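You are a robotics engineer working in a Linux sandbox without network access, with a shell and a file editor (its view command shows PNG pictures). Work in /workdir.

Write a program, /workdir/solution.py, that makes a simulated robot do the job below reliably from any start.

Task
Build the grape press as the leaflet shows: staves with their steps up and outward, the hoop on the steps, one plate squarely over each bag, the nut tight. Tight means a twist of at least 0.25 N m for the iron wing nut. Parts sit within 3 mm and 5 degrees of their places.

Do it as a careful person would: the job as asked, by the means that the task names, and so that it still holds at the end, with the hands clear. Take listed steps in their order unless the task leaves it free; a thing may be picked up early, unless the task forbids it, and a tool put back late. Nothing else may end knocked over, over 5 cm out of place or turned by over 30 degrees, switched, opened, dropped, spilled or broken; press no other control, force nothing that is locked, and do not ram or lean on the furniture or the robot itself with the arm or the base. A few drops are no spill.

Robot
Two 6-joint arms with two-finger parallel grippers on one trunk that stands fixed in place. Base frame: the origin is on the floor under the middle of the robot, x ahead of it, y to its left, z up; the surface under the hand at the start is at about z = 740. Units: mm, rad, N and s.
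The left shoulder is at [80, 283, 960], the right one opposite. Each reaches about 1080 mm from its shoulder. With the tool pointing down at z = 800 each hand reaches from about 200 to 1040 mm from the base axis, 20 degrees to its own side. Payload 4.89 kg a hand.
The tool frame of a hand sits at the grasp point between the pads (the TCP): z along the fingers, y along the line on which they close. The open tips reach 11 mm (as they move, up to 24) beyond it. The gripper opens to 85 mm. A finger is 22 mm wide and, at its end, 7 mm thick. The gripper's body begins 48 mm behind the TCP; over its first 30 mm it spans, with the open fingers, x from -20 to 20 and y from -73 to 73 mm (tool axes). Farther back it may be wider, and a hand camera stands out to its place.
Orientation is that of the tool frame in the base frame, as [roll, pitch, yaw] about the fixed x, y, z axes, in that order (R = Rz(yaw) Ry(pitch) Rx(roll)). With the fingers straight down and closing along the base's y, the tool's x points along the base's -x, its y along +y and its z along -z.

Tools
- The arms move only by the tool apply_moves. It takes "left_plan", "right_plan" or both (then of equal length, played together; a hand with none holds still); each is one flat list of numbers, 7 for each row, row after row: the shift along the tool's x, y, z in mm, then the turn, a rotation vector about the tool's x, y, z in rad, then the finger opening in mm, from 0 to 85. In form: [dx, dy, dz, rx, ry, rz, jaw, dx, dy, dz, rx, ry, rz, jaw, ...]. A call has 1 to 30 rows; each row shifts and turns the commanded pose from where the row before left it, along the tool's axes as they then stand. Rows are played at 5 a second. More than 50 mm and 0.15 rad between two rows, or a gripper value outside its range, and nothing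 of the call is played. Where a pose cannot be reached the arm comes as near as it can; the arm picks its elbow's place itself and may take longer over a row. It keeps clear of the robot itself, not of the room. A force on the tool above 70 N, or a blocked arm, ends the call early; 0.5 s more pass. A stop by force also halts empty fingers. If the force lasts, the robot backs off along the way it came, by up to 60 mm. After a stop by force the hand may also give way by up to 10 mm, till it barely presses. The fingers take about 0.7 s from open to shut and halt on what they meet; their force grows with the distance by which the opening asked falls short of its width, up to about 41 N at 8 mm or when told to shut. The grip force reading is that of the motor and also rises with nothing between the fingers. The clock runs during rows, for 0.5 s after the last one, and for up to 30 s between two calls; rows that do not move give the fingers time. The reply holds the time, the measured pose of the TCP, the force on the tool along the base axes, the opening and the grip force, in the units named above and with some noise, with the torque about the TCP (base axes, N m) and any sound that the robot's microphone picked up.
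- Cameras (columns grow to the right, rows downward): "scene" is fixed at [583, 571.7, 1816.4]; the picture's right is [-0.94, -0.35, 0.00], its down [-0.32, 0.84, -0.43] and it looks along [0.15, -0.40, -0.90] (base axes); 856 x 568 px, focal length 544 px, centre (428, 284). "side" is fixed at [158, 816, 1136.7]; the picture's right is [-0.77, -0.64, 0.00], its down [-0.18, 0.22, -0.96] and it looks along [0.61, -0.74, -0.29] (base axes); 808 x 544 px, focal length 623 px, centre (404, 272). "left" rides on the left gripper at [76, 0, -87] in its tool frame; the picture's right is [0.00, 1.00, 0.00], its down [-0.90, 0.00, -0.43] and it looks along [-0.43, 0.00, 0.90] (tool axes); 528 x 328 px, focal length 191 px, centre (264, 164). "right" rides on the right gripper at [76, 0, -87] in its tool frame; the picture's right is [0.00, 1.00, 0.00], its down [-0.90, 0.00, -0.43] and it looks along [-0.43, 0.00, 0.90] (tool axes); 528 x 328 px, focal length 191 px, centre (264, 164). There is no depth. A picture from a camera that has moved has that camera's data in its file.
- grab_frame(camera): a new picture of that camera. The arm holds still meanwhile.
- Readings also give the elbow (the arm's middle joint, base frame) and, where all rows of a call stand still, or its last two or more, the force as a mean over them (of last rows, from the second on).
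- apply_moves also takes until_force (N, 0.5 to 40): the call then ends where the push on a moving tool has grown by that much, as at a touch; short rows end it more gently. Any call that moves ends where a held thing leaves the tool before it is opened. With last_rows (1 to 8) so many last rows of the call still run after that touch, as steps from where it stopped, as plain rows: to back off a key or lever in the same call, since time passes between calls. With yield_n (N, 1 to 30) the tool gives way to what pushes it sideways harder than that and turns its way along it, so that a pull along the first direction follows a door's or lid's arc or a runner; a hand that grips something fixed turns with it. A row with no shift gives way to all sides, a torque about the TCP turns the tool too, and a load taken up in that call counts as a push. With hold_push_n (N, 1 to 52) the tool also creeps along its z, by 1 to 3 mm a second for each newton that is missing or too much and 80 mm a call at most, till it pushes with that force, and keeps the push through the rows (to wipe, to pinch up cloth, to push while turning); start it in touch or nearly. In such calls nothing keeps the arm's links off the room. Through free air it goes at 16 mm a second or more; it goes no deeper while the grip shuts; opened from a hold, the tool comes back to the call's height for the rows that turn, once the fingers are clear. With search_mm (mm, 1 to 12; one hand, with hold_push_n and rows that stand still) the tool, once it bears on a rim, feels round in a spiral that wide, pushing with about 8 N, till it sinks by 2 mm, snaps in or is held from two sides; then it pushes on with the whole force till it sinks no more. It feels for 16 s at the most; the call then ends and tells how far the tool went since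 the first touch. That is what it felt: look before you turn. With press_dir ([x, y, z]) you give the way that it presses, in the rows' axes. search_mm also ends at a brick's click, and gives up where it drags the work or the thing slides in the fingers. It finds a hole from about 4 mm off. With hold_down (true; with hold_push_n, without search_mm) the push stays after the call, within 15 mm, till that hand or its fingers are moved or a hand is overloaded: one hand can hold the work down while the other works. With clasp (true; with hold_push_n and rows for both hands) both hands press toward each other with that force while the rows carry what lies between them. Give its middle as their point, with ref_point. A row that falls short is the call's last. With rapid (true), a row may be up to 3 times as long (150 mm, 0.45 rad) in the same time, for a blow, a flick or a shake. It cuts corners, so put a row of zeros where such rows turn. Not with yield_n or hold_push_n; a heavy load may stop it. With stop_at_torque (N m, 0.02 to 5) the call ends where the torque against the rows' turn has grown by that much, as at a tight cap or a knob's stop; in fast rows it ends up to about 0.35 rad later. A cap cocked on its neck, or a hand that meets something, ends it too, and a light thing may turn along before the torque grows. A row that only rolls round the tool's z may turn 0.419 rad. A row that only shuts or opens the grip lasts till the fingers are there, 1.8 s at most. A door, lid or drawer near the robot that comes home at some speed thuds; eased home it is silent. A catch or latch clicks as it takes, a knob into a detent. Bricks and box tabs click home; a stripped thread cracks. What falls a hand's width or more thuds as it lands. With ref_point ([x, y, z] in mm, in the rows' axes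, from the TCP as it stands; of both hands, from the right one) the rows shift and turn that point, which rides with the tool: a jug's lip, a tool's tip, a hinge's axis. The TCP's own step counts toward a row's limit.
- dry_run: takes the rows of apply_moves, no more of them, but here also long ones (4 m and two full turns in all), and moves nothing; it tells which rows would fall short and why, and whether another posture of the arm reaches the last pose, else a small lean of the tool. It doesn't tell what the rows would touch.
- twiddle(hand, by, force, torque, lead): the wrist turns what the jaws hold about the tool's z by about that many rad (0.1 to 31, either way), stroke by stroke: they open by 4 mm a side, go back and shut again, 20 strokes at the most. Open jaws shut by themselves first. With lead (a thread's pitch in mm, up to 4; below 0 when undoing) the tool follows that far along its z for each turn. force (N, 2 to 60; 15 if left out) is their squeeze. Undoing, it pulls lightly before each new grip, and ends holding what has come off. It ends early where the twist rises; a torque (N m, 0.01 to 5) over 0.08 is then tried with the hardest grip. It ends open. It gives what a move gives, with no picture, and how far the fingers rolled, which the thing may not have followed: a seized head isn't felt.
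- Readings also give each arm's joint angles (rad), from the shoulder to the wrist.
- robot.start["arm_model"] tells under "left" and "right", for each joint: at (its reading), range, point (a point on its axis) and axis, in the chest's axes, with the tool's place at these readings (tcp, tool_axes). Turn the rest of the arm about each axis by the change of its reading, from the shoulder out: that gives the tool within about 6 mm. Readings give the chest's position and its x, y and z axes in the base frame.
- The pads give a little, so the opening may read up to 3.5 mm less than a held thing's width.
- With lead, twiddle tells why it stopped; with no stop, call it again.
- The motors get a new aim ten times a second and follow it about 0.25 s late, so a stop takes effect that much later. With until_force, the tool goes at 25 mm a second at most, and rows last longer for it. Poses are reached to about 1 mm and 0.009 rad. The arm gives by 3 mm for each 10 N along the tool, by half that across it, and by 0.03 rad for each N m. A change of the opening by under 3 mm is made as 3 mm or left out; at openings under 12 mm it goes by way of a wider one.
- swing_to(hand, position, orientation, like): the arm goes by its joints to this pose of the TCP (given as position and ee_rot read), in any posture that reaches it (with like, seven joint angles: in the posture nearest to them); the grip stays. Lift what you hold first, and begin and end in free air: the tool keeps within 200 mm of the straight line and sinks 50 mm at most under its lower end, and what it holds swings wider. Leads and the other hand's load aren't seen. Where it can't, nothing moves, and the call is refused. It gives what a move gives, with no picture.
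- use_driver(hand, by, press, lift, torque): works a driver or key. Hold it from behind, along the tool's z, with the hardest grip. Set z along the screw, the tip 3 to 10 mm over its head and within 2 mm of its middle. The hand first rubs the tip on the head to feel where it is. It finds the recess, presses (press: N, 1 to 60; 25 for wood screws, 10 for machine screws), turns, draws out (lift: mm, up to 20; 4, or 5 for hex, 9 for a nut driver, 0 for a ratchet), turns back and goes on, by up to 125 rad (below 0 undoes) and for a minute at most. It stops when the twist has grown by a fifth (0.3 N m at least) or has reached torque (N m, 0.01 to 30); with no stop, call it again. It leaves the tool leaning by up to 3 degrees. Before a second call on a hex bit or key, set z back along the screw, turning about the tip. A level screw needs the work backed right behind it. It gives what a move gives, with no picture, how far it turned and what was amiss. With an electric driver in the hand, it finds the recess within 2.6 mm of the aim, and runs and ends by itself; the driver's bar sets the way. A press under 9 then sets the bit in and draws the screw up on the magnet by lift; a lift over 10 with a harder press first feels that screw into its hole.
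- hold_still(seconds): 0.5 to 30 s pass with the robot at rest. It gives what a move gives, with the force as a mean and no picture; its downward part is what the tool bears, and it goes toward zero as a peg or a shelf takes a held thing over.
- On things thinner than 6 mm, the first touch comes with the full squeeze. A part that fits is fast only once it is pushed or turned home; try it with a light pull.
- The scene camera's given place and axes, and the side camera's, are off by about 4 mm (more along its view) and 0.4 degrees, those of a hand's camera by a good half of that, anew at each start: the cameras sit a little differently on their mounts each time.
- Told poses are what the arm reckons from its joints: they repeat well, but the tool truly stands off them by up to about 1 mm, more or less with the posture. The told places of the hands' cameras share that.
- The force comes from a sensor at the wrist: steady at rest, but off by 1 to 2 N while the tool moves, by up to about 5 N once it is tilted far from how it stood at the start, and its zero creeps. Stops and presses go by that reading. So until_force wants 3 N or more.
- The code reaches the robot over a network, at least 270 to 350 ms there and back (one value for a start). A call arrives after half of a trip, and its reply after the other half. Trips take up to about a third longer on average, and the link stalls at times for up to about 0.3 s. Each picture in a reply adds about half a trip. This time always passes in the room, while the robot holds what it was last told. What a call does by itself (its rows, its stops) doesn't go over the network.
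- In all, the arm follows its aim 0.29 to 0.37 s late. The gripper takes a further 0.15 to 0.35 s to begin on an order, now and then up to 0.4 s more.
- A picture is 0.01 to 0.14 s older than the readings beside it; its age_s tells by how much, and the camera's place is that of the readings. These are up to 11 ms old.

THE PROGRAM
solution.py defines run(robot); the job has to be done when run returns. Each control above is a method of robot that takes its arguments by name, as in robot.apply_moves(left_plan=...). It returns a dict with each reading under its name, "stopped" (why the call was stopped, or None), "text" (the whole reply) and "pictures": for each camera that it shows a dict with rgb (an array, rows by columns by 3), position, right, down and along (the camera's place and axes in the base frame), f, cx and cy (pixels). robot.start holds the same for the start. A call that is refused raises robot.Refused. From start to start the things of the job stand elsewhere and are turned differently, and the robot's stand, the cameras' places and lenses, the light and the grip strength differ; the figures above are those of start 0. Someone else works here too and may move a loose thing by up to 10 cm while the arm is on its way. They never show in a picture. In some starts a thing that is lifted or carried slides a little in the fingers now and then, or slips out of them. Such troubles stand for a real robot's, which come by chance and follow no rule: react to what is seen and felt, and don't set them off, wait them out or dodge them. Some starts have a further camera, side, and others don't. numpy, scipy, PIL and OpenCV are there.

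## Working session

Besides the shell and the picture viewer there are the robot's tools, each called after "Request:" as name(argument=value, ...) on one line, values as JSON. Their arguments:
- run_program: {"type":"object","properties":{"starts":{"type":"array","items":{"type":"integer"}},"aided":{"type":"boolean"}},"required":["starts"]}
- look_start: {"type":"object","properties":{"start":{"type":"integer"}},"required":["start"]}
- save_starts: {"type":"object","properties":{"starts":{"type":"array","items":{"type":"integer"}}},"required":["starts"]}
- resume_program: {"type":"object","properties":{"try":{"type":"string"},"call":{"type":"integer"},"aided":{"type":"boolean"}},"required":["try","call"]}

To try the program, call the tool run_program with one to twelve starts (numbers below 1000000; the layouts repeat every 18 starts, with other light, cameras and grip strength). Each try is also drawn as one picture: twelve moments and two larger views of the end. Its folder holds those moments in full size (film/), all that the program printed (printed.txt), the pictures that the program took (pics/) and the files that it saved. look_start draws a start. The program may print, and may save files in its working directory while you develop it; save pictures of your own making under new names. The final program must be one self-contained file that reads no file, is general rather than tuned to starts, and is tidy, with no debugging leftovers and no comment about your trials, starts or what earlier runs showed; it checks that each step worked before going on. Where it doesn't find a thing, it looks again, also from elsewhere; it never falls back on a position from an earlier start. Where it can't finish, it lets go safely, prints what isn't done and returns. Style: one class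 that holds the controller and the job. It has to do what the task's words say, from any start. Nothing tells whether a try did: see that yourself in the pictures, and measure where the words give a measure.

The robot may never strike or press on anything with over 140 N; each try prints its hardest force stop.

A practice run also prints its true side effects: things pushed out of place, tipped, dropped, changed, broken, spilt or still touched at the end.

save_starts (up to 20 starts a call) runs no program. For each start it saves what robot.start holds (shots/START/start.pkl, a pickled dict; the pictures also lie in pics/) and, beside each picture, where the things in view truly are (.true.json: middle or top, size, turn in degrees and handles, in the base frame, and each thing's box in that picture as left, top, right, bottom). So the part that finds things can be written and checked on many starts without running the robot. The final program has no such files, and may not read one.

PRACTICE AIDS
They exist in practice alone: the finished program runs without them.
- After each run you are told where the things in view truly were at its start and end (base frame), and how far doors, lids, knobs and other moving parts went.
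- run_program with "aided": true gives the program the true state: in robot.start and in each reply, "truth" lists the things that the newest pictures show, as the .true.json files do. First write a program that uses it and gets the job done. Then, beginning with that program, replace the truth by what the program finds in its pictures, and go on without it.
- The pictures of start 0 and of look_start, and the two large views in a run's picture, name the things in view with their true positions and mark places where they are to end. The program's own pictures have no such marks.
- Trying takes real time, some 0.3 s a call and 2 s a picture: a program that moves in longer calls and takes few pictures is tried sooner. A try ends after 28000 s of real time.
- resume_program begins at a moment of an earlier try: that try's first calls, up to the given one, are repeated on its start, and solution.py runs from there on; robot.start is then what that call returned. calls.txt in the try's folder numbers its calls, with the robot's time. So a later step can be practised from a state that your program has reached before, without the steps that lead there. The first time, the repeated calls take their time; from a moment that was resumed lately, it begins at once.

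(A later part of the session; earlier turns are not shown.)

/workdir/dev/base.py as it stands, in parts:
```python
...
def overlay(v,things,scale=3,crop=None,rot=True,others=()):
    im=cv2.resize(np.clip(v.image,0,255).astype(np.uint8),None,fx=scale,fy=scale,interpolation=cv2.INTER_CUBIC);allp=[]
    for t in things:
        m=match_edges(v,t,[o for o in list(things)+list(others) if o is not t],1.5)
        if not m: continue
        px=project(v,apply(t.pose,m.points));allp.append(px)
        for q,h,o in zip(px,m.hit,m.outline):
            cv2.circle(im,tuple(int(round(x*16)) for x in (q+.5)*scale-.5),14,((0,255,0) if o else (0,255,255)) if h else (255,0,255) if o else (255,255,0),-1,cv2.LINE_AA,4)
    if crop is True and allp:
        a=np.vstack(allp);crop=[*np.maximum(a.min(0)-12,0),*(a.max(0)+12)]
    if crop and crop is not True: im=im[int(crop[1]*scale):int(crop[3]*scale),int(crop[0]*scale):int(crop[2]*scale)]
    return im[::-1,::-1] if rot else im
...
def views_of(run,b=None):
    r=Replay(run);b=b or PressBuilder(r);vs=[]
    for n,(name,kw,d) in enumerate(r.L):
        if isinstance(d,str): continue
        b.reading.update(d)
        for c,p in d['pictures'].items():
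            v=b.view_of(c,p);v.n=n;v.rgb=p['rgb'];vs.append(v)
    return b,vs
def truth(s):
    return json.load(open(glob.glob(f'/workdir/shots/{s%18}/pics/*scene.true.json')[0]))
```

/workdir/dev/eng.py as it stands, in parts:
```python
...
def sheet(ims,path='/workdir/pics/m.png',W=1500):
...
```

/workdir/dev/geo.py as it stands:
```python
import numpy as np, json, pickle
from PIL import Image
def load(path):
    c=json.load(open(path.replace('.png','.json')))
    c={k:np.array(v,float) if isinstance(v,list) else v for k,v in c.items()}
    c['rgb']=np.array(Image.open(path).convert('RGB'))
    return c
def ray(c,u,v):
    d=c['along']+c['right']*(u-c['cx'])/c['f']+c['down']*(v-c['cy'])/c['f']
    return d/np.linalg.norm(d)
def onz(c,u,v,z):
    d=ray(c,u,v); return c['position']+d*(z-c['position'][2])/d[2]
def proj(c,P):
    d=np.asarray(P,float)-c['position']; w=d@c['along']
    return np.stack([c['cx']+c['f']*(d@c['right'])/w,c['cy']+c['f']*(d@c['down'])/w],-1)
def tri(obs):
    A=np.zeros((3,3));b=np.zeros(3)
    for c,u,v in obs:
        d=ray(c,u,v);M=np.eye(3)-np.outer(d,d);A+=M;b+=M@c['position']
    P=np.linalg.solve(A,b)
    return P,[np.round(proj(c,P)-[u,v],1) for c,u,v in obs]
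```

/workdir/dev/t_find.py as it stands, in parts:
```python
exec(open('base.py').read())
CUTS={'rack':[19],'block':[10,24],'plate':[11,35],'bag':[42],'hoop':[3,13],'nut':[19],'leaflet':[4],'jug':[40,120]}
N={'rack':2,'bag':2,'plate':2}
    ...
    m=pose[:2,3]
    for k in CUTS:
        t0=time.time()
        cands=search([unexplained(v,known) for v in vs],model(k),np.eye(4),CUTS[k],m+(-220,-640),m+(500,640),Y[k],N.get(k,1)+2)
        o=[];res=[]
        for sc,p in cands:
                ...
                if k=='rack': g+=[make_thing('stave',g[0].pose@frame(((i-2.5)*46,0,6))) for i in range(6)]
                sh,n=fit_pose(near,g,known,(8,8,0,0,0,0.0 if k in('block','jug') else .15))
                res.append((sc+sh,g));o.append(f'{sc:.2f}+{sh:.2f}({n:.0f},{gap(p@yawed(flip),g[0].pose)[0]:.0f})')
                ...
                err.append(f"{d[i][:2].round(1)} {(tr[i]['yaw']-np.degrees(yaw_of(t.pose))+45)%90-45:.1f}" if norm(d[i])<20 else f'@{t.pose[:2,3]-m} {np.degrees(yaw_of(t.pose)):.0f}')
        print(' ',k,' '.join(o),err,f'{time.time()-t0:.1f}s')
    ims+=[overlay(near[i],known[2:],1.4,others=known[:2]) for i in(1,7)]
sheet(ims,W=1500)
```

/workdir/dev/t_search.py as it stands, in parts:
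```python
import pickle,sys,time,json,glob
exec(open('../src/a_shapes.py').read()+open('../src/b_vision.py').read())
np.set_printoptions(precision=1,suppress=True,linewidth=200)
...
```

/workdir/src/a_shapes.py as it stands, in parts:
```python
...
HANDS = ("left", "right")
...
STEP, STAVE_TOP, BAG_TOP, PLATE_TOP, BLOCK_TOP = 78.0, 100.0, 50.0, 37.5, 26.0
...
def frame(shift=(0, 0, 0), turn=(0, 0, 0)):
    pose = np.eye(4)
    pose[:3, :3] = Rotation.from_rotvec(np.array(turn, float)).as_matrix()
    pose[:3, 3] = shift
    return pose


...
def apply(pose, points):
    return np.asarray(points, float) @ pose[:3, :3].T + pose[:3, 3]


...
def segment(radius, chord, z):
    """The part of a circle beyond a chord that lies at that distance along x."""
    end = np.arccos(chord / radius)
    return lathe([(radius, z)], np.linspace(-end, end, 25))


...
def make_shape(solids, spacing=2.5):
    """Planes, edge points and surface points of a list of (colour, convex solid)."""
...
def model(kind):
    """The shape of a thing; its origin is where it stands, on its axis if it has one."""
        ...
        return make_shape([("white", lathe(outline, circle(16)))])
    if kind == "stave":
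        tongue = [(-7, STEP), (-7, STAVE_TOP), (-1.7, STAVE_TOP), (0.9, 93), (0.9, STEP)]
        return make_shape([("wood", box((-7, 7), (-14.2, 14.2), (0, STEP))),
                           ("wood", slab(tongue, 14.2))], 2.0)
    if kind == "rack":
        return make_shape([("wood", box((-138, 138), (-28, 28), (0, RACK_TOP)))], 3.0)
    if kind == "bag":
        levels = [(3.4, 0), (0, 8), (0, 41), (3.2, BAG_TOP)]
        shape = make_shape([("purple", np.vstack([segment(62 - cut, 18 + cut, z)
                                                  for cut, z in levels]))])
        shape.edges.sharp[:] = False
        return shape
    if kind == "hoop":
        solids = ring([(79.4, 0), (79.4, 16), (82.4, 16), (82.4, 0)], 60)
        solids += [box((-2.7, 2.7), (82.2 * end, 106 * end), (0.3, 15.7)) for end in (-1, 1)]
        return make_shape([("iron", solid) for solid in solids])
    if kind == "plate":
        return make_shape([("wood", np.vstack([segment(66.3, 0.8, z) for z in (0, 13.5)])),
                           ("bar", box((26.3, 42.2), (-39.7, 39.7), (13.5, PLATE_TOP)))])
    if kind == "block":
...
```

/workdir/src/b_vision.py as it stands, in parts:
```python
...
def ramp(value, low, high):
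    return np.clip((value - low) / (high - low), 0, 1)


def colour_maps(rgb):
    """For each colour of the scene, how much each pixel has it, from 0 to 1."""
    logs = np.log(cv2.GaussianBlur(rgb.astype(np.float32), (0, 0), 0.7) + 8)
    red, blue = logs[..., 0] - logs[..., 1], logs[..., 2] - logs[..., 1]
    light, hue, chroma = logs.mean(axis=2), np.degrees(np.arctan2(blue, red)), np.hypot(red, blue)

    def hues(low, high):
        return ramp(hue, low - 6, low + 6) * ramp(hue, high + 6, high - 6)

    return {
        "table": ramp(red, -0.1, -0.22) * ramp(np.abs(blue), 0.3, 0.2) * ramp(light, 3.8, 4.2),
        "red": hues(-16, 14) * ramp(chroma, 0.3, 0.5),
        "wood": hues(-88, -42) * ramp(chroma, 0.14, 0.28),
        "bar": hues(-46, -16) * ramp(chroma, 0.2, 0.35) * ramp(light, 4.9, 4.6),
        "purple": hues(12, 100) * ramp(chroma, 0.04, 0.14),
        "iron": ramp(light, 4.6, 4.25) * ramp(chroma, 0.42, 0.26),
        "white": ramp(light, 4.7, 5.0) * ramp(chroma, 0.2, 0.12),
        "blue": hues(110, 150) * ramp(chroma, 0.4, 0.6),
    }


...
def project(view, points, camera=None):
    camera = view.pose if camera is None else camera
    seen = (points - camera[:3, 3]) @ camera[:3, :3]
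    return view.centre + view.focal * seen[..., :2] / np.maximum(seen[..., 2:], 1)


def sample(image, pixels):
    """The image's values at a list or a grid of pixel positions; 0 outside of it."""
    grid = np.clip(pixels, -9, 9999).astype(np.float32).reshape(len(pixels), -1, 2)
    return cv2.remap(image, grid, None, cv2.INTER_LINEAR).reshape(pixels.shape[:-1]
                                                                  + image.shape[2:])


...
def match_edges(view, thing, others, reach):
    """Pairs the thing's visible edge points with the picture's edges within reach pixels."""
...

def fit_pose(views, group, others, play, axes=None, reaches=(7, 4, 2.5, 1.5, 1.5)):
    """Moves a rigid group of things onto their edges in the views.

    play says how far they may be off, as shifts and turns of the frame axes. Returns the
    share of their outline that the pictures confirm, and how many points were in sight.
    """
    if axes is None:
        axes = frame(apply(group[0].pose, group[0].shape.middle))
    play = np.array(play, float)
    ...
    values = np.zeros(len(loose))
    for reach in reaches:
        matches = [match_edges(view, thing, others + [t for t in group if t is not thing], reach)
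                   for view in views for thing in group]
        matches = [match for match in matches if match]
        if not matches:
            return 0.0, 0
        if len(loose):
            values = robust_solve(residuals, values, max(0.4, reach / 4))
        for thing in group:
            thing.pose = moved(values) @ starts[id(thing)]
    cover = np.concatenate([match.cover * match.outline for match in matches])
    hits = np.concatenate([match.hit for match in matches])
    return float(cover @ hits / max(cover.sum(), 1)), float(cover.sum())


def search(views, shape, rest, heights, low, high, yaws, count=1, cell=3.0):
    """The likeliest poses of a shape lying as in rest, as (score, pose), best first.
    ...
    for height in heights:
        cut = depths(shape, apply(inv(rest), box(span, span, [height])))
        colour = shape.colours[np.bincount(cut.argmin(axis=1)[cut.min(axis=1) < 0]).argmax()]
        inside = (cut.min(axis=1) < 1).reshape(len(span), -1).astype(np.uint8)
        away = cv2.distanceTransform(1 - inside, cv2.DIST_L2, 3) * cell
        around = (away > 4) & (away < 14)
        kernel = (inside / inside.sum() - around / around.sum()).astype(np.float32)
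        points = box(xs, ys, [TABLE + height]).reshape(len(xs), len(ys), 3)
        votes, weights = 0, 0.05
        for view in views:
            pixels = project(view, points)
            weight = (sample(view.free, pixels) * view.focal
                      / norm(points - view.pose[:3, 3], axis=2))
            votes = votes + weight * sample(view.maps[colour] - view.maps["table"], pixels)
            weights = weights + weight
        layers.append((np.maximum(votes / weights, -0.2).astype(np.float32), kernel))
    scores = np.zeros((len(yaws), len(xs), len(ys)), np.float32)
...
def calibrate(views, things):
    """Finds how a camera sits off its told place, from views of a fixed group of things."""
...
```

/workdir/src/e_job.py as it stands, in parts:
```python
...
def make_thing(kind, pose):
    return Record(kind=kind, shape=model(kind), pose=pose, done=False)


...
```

View /workdir/pics/m.png

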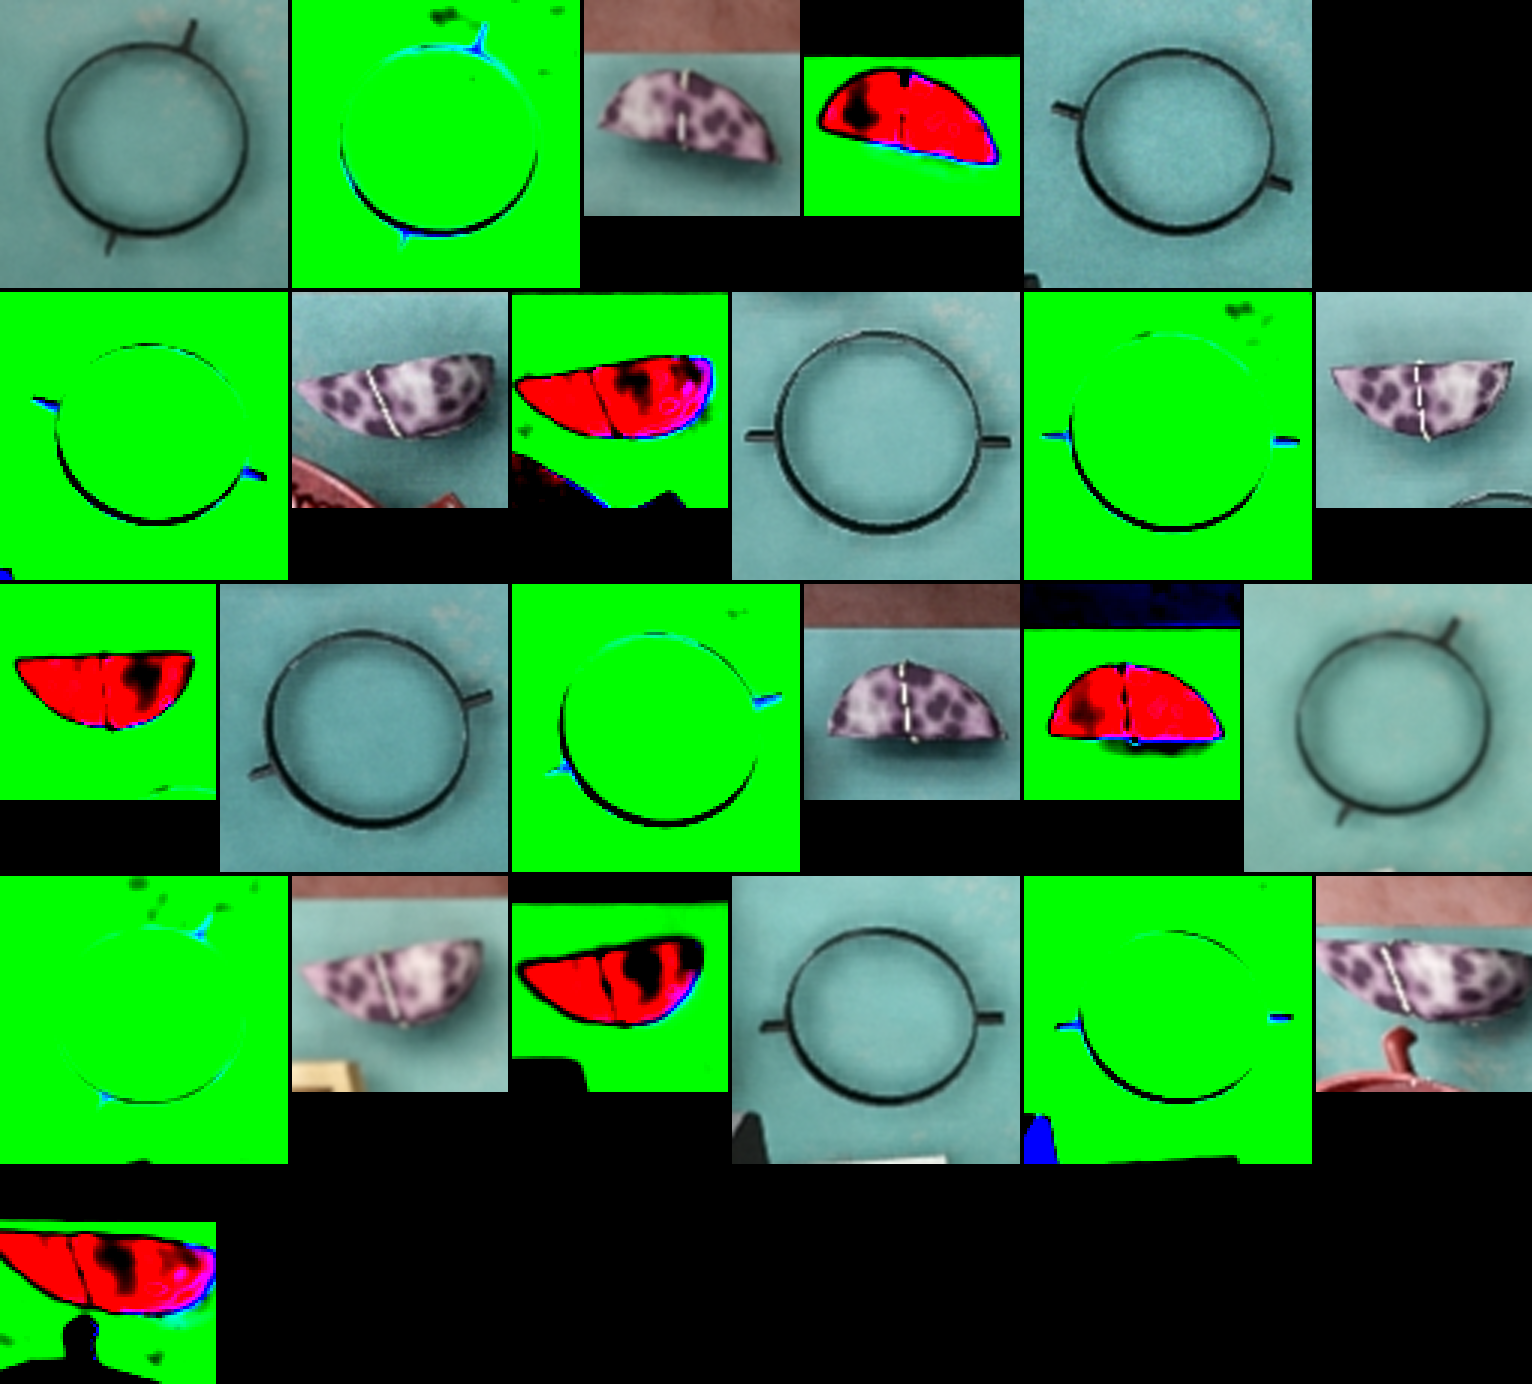

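```bash
cd /workdir; python - <<'EOF'
s=open('src/b_vision.py').read()
s=s.replace('''    return {
        "table": ramp(red, -0.1, -0.22) * ramp(np.abs(blue), 0.3, 0.2) * ramp(light, 3.8, 4.2),''','''    dip = cv2.morphologyEx(light, cv2.MORPH_BLACKHAT, np.ones((9, 9)))
    iron = np.maximum(ramp(light, 4.45, 4.1), ramp(dip, 0.15, 0.45)) * ramp(red, 0.32, 0.14)
    return {
        "table": ramp(red, -0.1, -0.22) * ramp(np.abs(blue), 0.3, 0.2) * (1 - iron),''')
s=s.replace('''"iron": ramp(light, 4.6, 4.25) * ramp(chroma, 0.42, 0.26),''','''"iron": iron * ramp(blue, 0.5, 0.3),''')
s=s.replace("votes, weights = 0, 0.05","votes, weights = 0, 0.3")
s=s.replace("reaches=(7, 4, 2.5, 1.5, 1.5)","reaches=(9, 6, 4, 2.5, 1.5, 1.5)")
s=s.replace("max(0.4, reach / 4)","reach / 3.5")
s=s.replace("return float(cover @ hits / max(cover.sum(), 1)), float(cover.sum())","return float(cover @ hits / (cover.sum() + 15)), float(cover.sum())")
open('src/b_vision.py','w').write(s)
s=open('dev/t_find.py').read()
s=s.replace("'bag':[42]","'bag':[8,42]").replace("'nut':[19]","'nut':[10,20]")
s=s.replace("    ims+=[overlay(near[i],known[2:],1.4,others=known[:2]) for i in(1,7)]","    ims+=[overlay(near[i],[t for t in known if t.kind in('bag','hoop','nut')],1.4,others=known) for i in(0,6)]")
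s=s.replace("        t0=time.time()\n","        t0=time.time()\n        use=near\n").replace("sh,n=fit_pose(near,","sh,n=fit_pose(near[:6] if p[1,3]>m[1] else near[6:],")
s=s.replace("        print(' ',k,","        if k not in ('rack','jug','leaflet','block','plate'): print(' ',k,")
open('dev/t_find.py','w').write(s)
EOF
sed -i 's/\[o for o in list(things)+list(others) if o is not t\]/[o for o in list(things)+list(others) if o is not t]/' dev/base.py; cd dev; (python t_find.py 4 9 > /tmp/b.txt; ) & sleep 1; cd /workdir/dev; sed 's#^sheet(ims,W=1500)#sheet(ims,"/workdir/pics/m2.png",W=1500)#' t_find.py > /tmp/t2.py; python /tmp/t2.py 0 4; wait; cat /tmp/b.txt
```

```text
007_start0
  bag 0.79+0.48(376,4) 0.72+0.47(256,1) 0.64+0.32(241,9) 0.61+0.39(354,18) ['[-1.2  3.6] -4.7', '[3.6 5.5] 4.4'] 1.1s
  hoop 0.53+0.97(799,3) 0.14+0.25(127,13) 0.11+0.14(479,6) ['[-0.4  1.2] -0.5'] 2.8s
  nut 0.49+0.33(27,15) 0.47+0.90(173,5) 0.38+0.20(75,4) ['@[  99.24 -522.47] 138'] 1.0s
008_start1
  bag 0.85+0.60(626,3) 0.77+0.48(378,1) 0.68+0.34(570,4) 0.62+0.35(394,5) ['[ 0.1 -4.1] -1.2', '[-0.8 -3.3] -0.4'] 1.1s
  hoop 0.55+0.94(905,3) 0.12+0.33(124,6) 0.11+0.12(1204,4) ['[-0.6 -2. ] -0.1'] 2.8s
  nut 0.52+0.25(39,5) 0.52+0.88(243,2) 0.38+0.02(24,0) ['@[-103.11 -444.43] 97'] 1.0s
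008_start11
  bag 0.85+0.56(314,9) 0.73+0.51(339,3) 0.65+0.34(339,8) 0.61+0.32(348,12) ['[-0.5 -3.8] -0.3', '[0.3 8.2] 7.2'] 1.1s
  hoop 0.53+0.97(895,2) 0.13+0.28(52,13) 0.09+0.14(486,10) ['[ 0.2 -0.2] -0.3'] 2.5s
  nut 0.49+0.88(153,1) 0.45+0.21(35,13) 0.42+0.19(10,9) ['@[ 128.66 -517.03] 103'] 1.0s
008_start13
  bag 0.83+0.63(357,2) 0.80+0.67(290,2) 0.65+0.38(344,16) 0.65+0.35(278,6) ['[ 0.6 -1.1] 0.7', '[-2.6  0.8] -2.9'] 0.9s
  hoop 0.78+0.94(970,2) 0.13+0.16(884,4) 0.12+0.19(864,5) ['[-1.6 -0.9] -0.0'] 2.9s
  nut 0.81+0.92(176,1) 0.48+0.26(33,15) 0.29+0.21(202,6) ['@[ 195.   -253.72] 90'] 1.0s
008_start16
  bag 0.82+0.50(401,5) 0.71+0.56(246,3) 0.69+0.30(407,9) 0.57+0.30(263,19) ['[ 0.2 -3.3] -0.8', '[ 0.1 -0.6] -0.4'] 1.1s
  hoop 0.40+0.92(698,7) 0.13+0.17(119,14) 0.10+0.14(458,11) ['[-0.6 -0.9] -0.1'] 2.3s
  nut 0.57+0.87(208,2) 0.32+0.10(60,12) 0.30+0.23(40,8) ['@[  62.98 -368.45] 153'] 1.2s
008_start2
  bag 0.83+0.65(620,1) 0.76+0.44(335,4) 0.62+0.25(660,7) 0.61+0.29(347,17) ['[ 1.4 -0. ] -0.1', '[2.1 7.6] 8.3'] 1.3s
  hoop 0.36+0.97(833,8) 0.13+0.19(77,24) 0.10+0.11(614,8) ['[0.6 0.6] 0.1'] 2.4s
  nut 0.51+0.18(46,6) 0.40+0.82(188,5) 0.35+0.37(103,3) ['@[  15.2  -518.88] 100'] 1.1s
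008_start5
  bag 0.88+0.58(349,2) 0.73+0.63(373,3) 0.69+0.34(362,10) 0.61+0.46(309,6) ['[0.8 1.9] 2.0', '[-0.3 -0.1] 1.1'] 1.1s
  hoop 0.82+0.98(1017,2) 0.14+0.18(814,5) 0.13+0.21(114,11) ['[-0.7  0.4] 0.1'] 3.1s
  nut 0.76+0.80(207,3) 0.42+0.30(30,4) 0.37+0.14(145,13) ['@[ -70.85 -504.51] 59'] 1.0s
008_start6
  bag 0.81+0.45(346,10) 0.65+0.53(304,2) 0.64+0.27(354,6) 0.56+0.32(280,15) ['[-2.3  6.3] -0.7', '[ 2.2 -1.3] -1.0'] 1.1s
  hoop 0.71+0.98(767,2) 0.18+0.21(52,15) 0.14+0.16(867,5) ['[-0.8 -0.2] -0.3'] 2.6s
  nut 0.56+0.82(209,2) 0.53+0.16(94,28) 0.50+0.37(20,18) ['@[-109.01 -480.05] 8'] 1.1s
008_start9
  bag 0.81+0.53(354,3) 0.75+0.62(292,3) 0.67+0.39(388,11) 0.60+0.45(272,6) ['[-0.6 -0.2] -0.4', '[ 0.4 -3.2] -0.7'] 0.9s
  hoop 0.61+0.97(628,1) 0.15+0.16(66,13) 0.13+0.23(567,4) ['[-0.8 -0.1] 0.1'] 1.4s
  nut 0.56+0.89(191,6) 0.41+0.22(37,4) 0.36+0.24(49,6) ['@[  -1.23 -452.82] 57'] 0.8s
```

```bash
cd /workdir/dev; cat > t_bag.py <<'EOF'
exec(open('base.py').read())
ims=[]
for run in ['007_start0','008_start11','008_start6']:
    b,vs=views_of(run);s=int(run.split('start')[1]);tr=truth(s)['things']
    sc,pose=search(vs,model('press'),np.eye(4),[44],(450,-350),(1050,350),[0])[0]
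    known=[make_thing('press',pose),make_thing('spindle',pose)];near=[]
    for h in HANDS:
        hv=[v for v in vs if v.camera==h];e=calibrate(hv[-6:],known);near+=hv[1:]
    for x in [x for x in tr if x['name']=='grape bag']:
        t=make_thing('bag',frame((*x['centre'][:2],740),(0,0,np.radians(x['yaw']+90)))@frame((-40,0,0)))
        vv=sorted([v for v in near if (m:=match_edges(v,t,known,1.5)) and len(m.points)>60],key=lambda v:norm(v.pose[:3,3]-t.pose[:3,3]))
        ims+=[overlay(v,[t],4,True) for v in vv[:3]]
sheet(ims,W=1500)
EOF
python t_bag.py
```

```text
(no output)
```

View /workdir/pics/m.png

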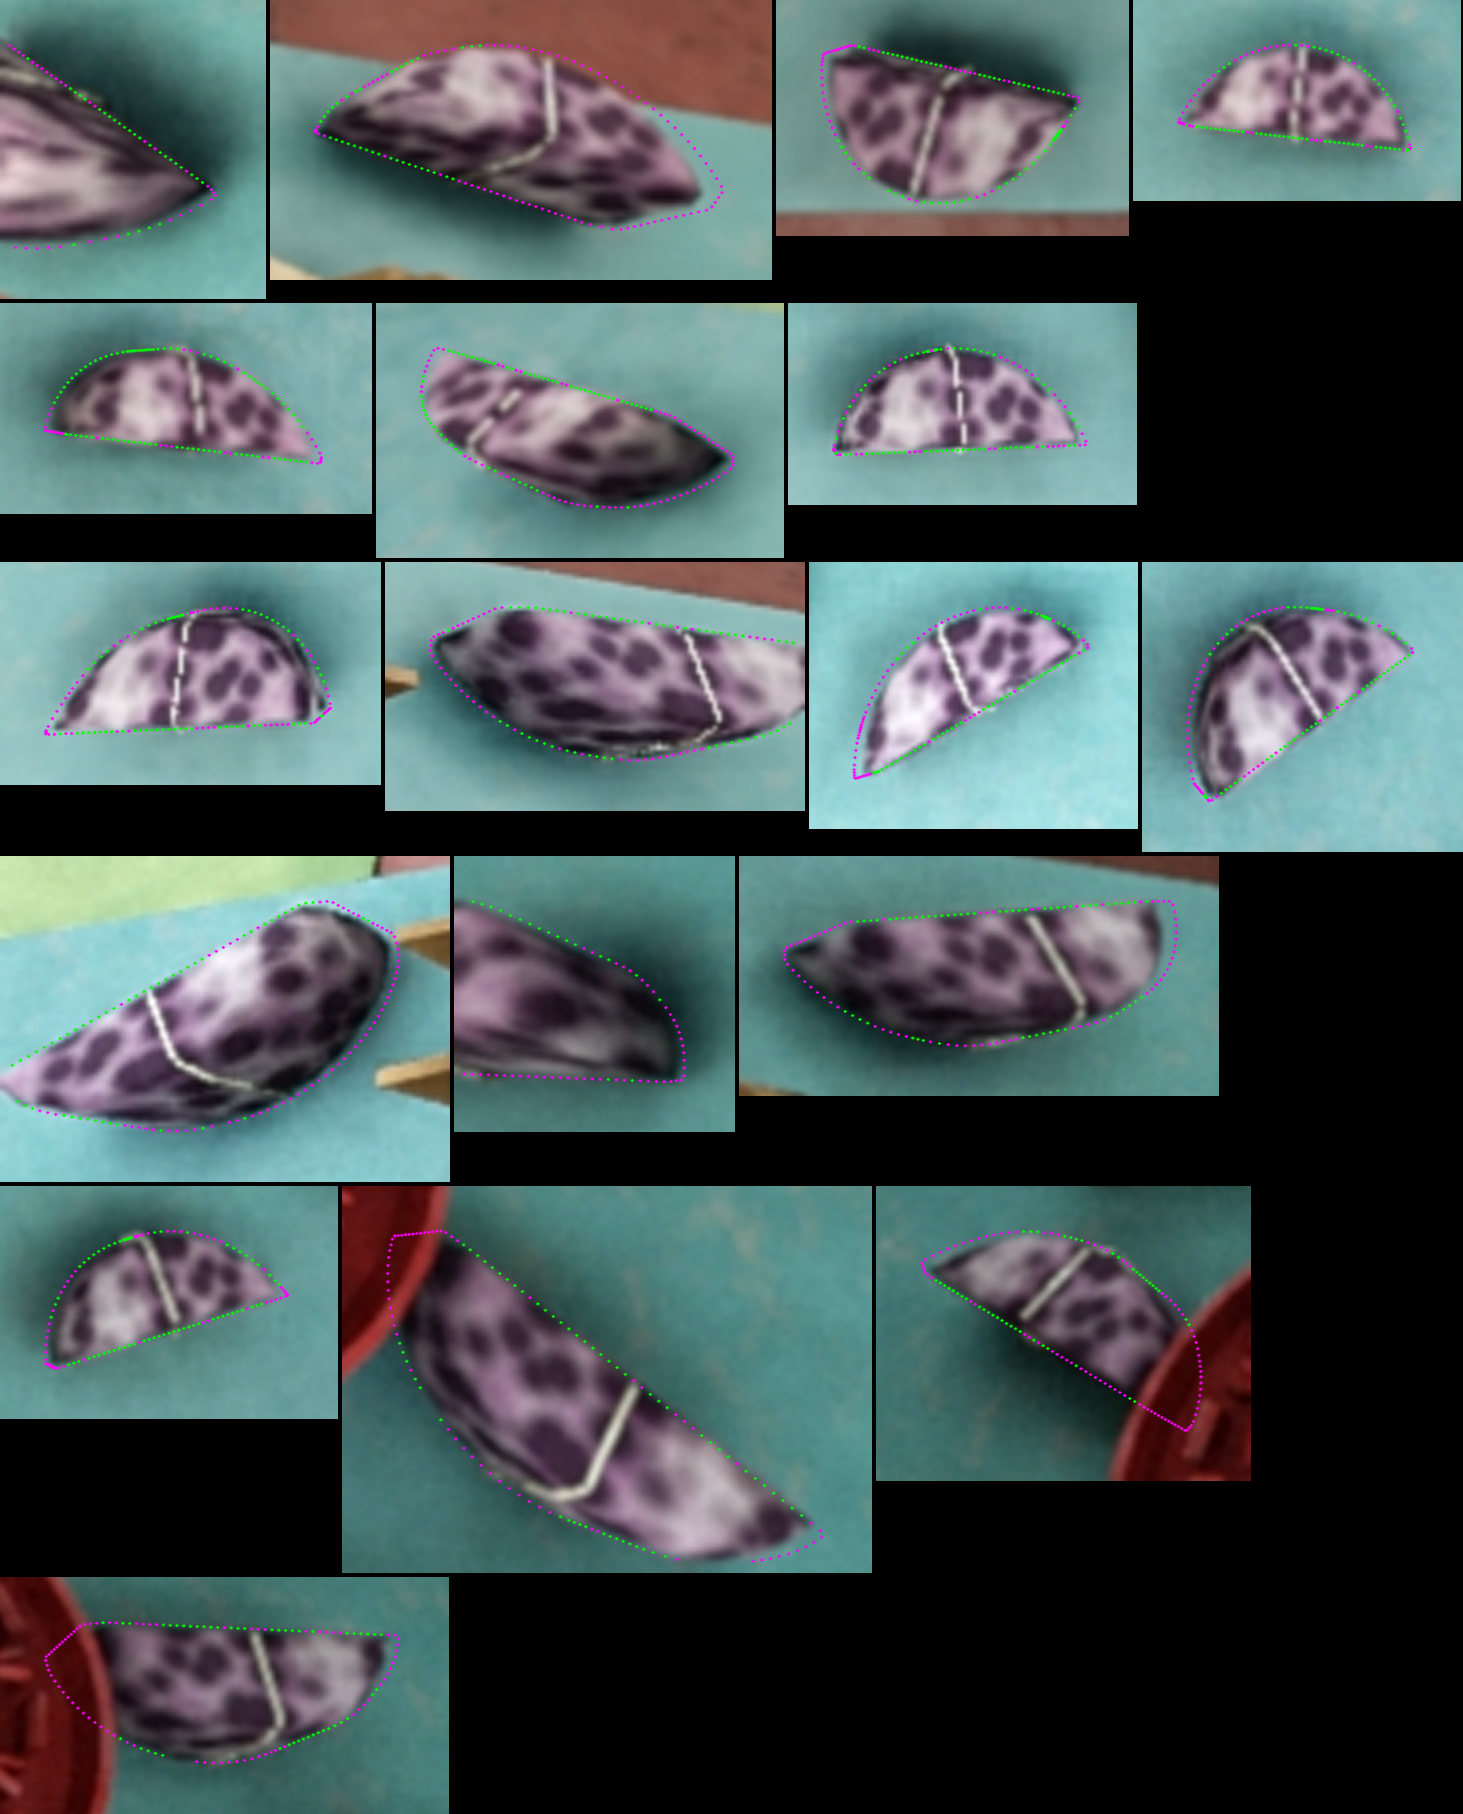

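```bash
cd /workdir/dev; cat > fit_bag.py <<'EOF'
exec(open('base.py').read())
data=[];bags=[]
for run in sorted(glob.glob('../runs/00[78]_*')):
    run=run[8:];b,vs=views_of(run);s=int(run.split('start')[1]);tr=truth(s)['things']
    sc,pose=search(vs,model('press'),np.eye(4),[44],(450,-350),(1050,350),[0])[0]
    known=[make_thing('press',pose),make_thing('spindle',pose)];near=[]
    for h in HANDS:
        hv=[v for v in vs if v.camera==h];e=calibrate(hv[-6:],known);near+=hv[1:]
    for x in [x for x in tr if x['name']=='grape bag']:
        t=make_thing('bag',frame((*x['centre'][:2],740),(0,0,np.radians(x['yaw']+90)))@frame((-40,0,0)));bags.append(t.pose)
        for v in near:
            m=match_edges(v,t,known,1.5)
            if not m or len(m.points)<50 or (v.camera=='left')!=(t.pose[1,3]>pose[1,3]): continue
            px=project(v,apply(t.pose,m.points));st=np.arange(-7,5.01,.25);G=px[:,None]+st[:,None]*m.normals[:,None]
            pr=sample(v.image,G);d=pr[...,0]-pr[...,1];tb=sample(v.maps['table'],G)
            P=[]
            for k in range(len(px)):
                if tb[k,-12:].min()<.9 or sample(v.free,G[k]).min()<1 or pr[k,-14,1]<0.8*pr[k,-1,1] or d[k,-1]>-25: continue
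                g=d[k,:-4]-d[k,4:];j=np.flatnonzero(d[k]>-3)
                if not len(j) or j[-1]<6 or j[-1]>len(st)-10: continue
                lo=j[-1]-6;i=lo+np.argmax(g[lo:lo+12]);P.append(G[k,i+2])
            if len(P)>15: data.append((len(bags)-1,Record(pose=v.pose,centre=v.centre,focal=v.focal),np.array(P)))
pickle.dump((data,bags),open('bagdata.pkl','wb'));print(len(data),sum(len(d[2]) for d in data))
EOF
python fit_bag.py; cat > fit_bag2.py <<'EOF'
exec(open('base.py').read())
data,bags=pickle.load(open('bagdata.pkl','rb'))
def lev(z,flat,top,half):
    R=((top-flat)**2+half**2)/(2*(top-flat));return segment(R,R-(top-flat),z)+(top-R,0,0)
def shape(p): return np.vstack([lev(z,*p[3*i:3*i+3]) for i,z in enumerate(Z)])
def res(x):
    V=shape(x[:NP]);out=[]
    for k,v,P in data:
        d=x[NP+3*k:NP+3*k+3];T=bags[k]@frame((40+d[0],d[1],0),(0,0,d[2]/57))@frame((-40,0,0))
        eq=ConvexHull(project(v,apply(T,V))).equations;out.append((P@eq[:,:2].T+eq[:,2]).max(1))
    return np.concatenate(out+[x[NP:]*2,(x[:NP]-p0)*.05])
for Z in ([0,8,25,42,50],[0,12,38,50],[0,5,15,35,45,50]):
    p0=np.array([[19.5,60.5,55] if z not in(0,50) else [21,58,50] for z in Z]).ravel();NP=len(p0)
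    r=least_squares(res,np.r_[p0,np.zeros(3*len(bags))],loss='cauchy',f_scale=.5,max_nfev=15,diff_step=None)
    print(Z,r.cost,np.median(np.abs(r.fun)));print(r.x[:NP].reshape(-1,3),r.x[NP:].reshape(-1,3).std(0))
EOF
python fit_bag2.py
```

```text
62 4668
[0, 8, 25, 42, 50] 254.2247886498214 0.27866154473322524
[[21.01 57.57 50.56]
 [18.77 60.91 56.92]
 [19.5  60.5  55.  ]
 [18.34 60.88 56.93]
 [22.06 58.07 49.36]] [0.59 0.92 0.49]
[0, 12, 38, 50] 267.5615539187958 0.2716357365300244
[[20.87 57.64 50.94]
 [18.86 61.37 57.29]
 [18.18 61.34 57.6 ]
 [21.04 58.7  51.2 ]] [0.65 0.86 0.42]
[0, 5, 15, 35, 45, 50] 219.26774882343477 0.24713411886759218
[[20.91 56.86 49.79]
 [19.8  60.31 55.08]
 [18.44 61.17 57.67]
 [19.85 61.2  57.71]
 [18.82 60.16 55.08]
 [23.34 55.81 48.75]] [0.61 0.82 0.44]
```

```bash
cd /workdir; python - <<'EOF'
s=open('src/a_shapes.py').read()
a=s.index("        levels = [(3.4, 0)");b=s.index("        shape.edges.sharp[:] = False")
s=s[:a]+'''        shape = make_shape([("purple", np.vstack([
            (segment(62, 18, z) - (40, 0, 0)) * (scale, scale, 1) + (40, 0, 0)
            for low, scale in ((0, 0.83), (5, 0.93), (14, 0.975)) for z in (low, BAG_TOP - low)]))])
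'''+s[b:]
open('src/a_shapes.py','w').write(s)
EOF
cd dev; sed -i "s/if k not in ('rack','jug','leaflet','block','plate'): print/if k=='bag': print/; s/^    for k in CUTS:/    for k in ('rack','bag'):/" t_find.py; (python t_find.py 4 9 > /tmp/b.txt; ) & sleep 1; cd /workdir/dev; sed 's#^sheet(ims,W=1500)#sheet(ims,"/workdir/pics/m2.png",W=1500)#' t_find.py > /tmp/t2.py; python /tmp/t2.py 0 4; wait; cat /tmp/b.txt
```

```text
007_start0
  bag 0.80+0.63(363,1) 0.77+0.69(248,2) 0.65+0.34(241,5) 0.62+0.38(349,7) ['[0.7 1.7] -0.0', '[0.1 1.8] -1.6'] 1.0s
008_start1
  bag 0.91+0.78(607,1) 0.82+0.66(361,1) 0.69+0.41(542,2) 0.63+0.37(374,2) ['[-0.3 -2. ] -0.2', '[-0.2 -1.2] 0.1'] 1.1s
008_start11
  bag 0.90+0.72(309,3) 0.77+0.68(337,3) 0.67+0.40(330,14) 0.61+0.35(329,5) ['[ 0.1 -0.5] -0.4', '[0.5 0.9] -0.1'] 1.1s
008_start13
  bag 0.89+0.72(344,2) 0.86+0.69(279,2) 0.67+0.47(266,3) 0.65+0.35(334,9) ['[-1.5 -0.8] -0.4', '[ 0.7 -1.6] 0.5'] 1.1s
008_start16
  bag 0.85+0.60(384,3) 0.73+0.70(242,3) 0.71+0.32(417,10) 0.58+0.34(240,11) ['[ 0.2 -1.2] -0.5', '[ 0.8 -1.8] -0.8'] 1.2s
008_start2
  bag 0.87+0.80(610,0) 0.79+0.57(335,3) 0.65+0.25(623,2) 0.63+0.33(316,11) ['[1.3 0.3] 0.1', '[0.6 0.7] 0.2'] 1.1s
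008_start5
  bag 0.93+0.76(338,2) 0.75+0.79(356,2) 0.71+0.31(341,7) 0.60+0.45(312,6) ['[-0.2 -0.5] -0.6', '[1.2 1.1] -0.7'] 1.4s
008_start6
  bag 0.85+0.65(319,0) 0.67+0.64(301,1) 0.67+0.34(345,7) 0.54+0.46(261,13) ['[0.2 0.4] -0.9', '[-0.5 -0.1] -1.1'] 1.0s
008_start9
  bag 0.83+0.69(341,4) 0.76+0.72(281,0) 0.67+0.30(361,5) 0.59+0.41(268,10) ['[ 0.4 -1.9] -0.3', '[0.2 0.5] -0.7'] 0.9s
```

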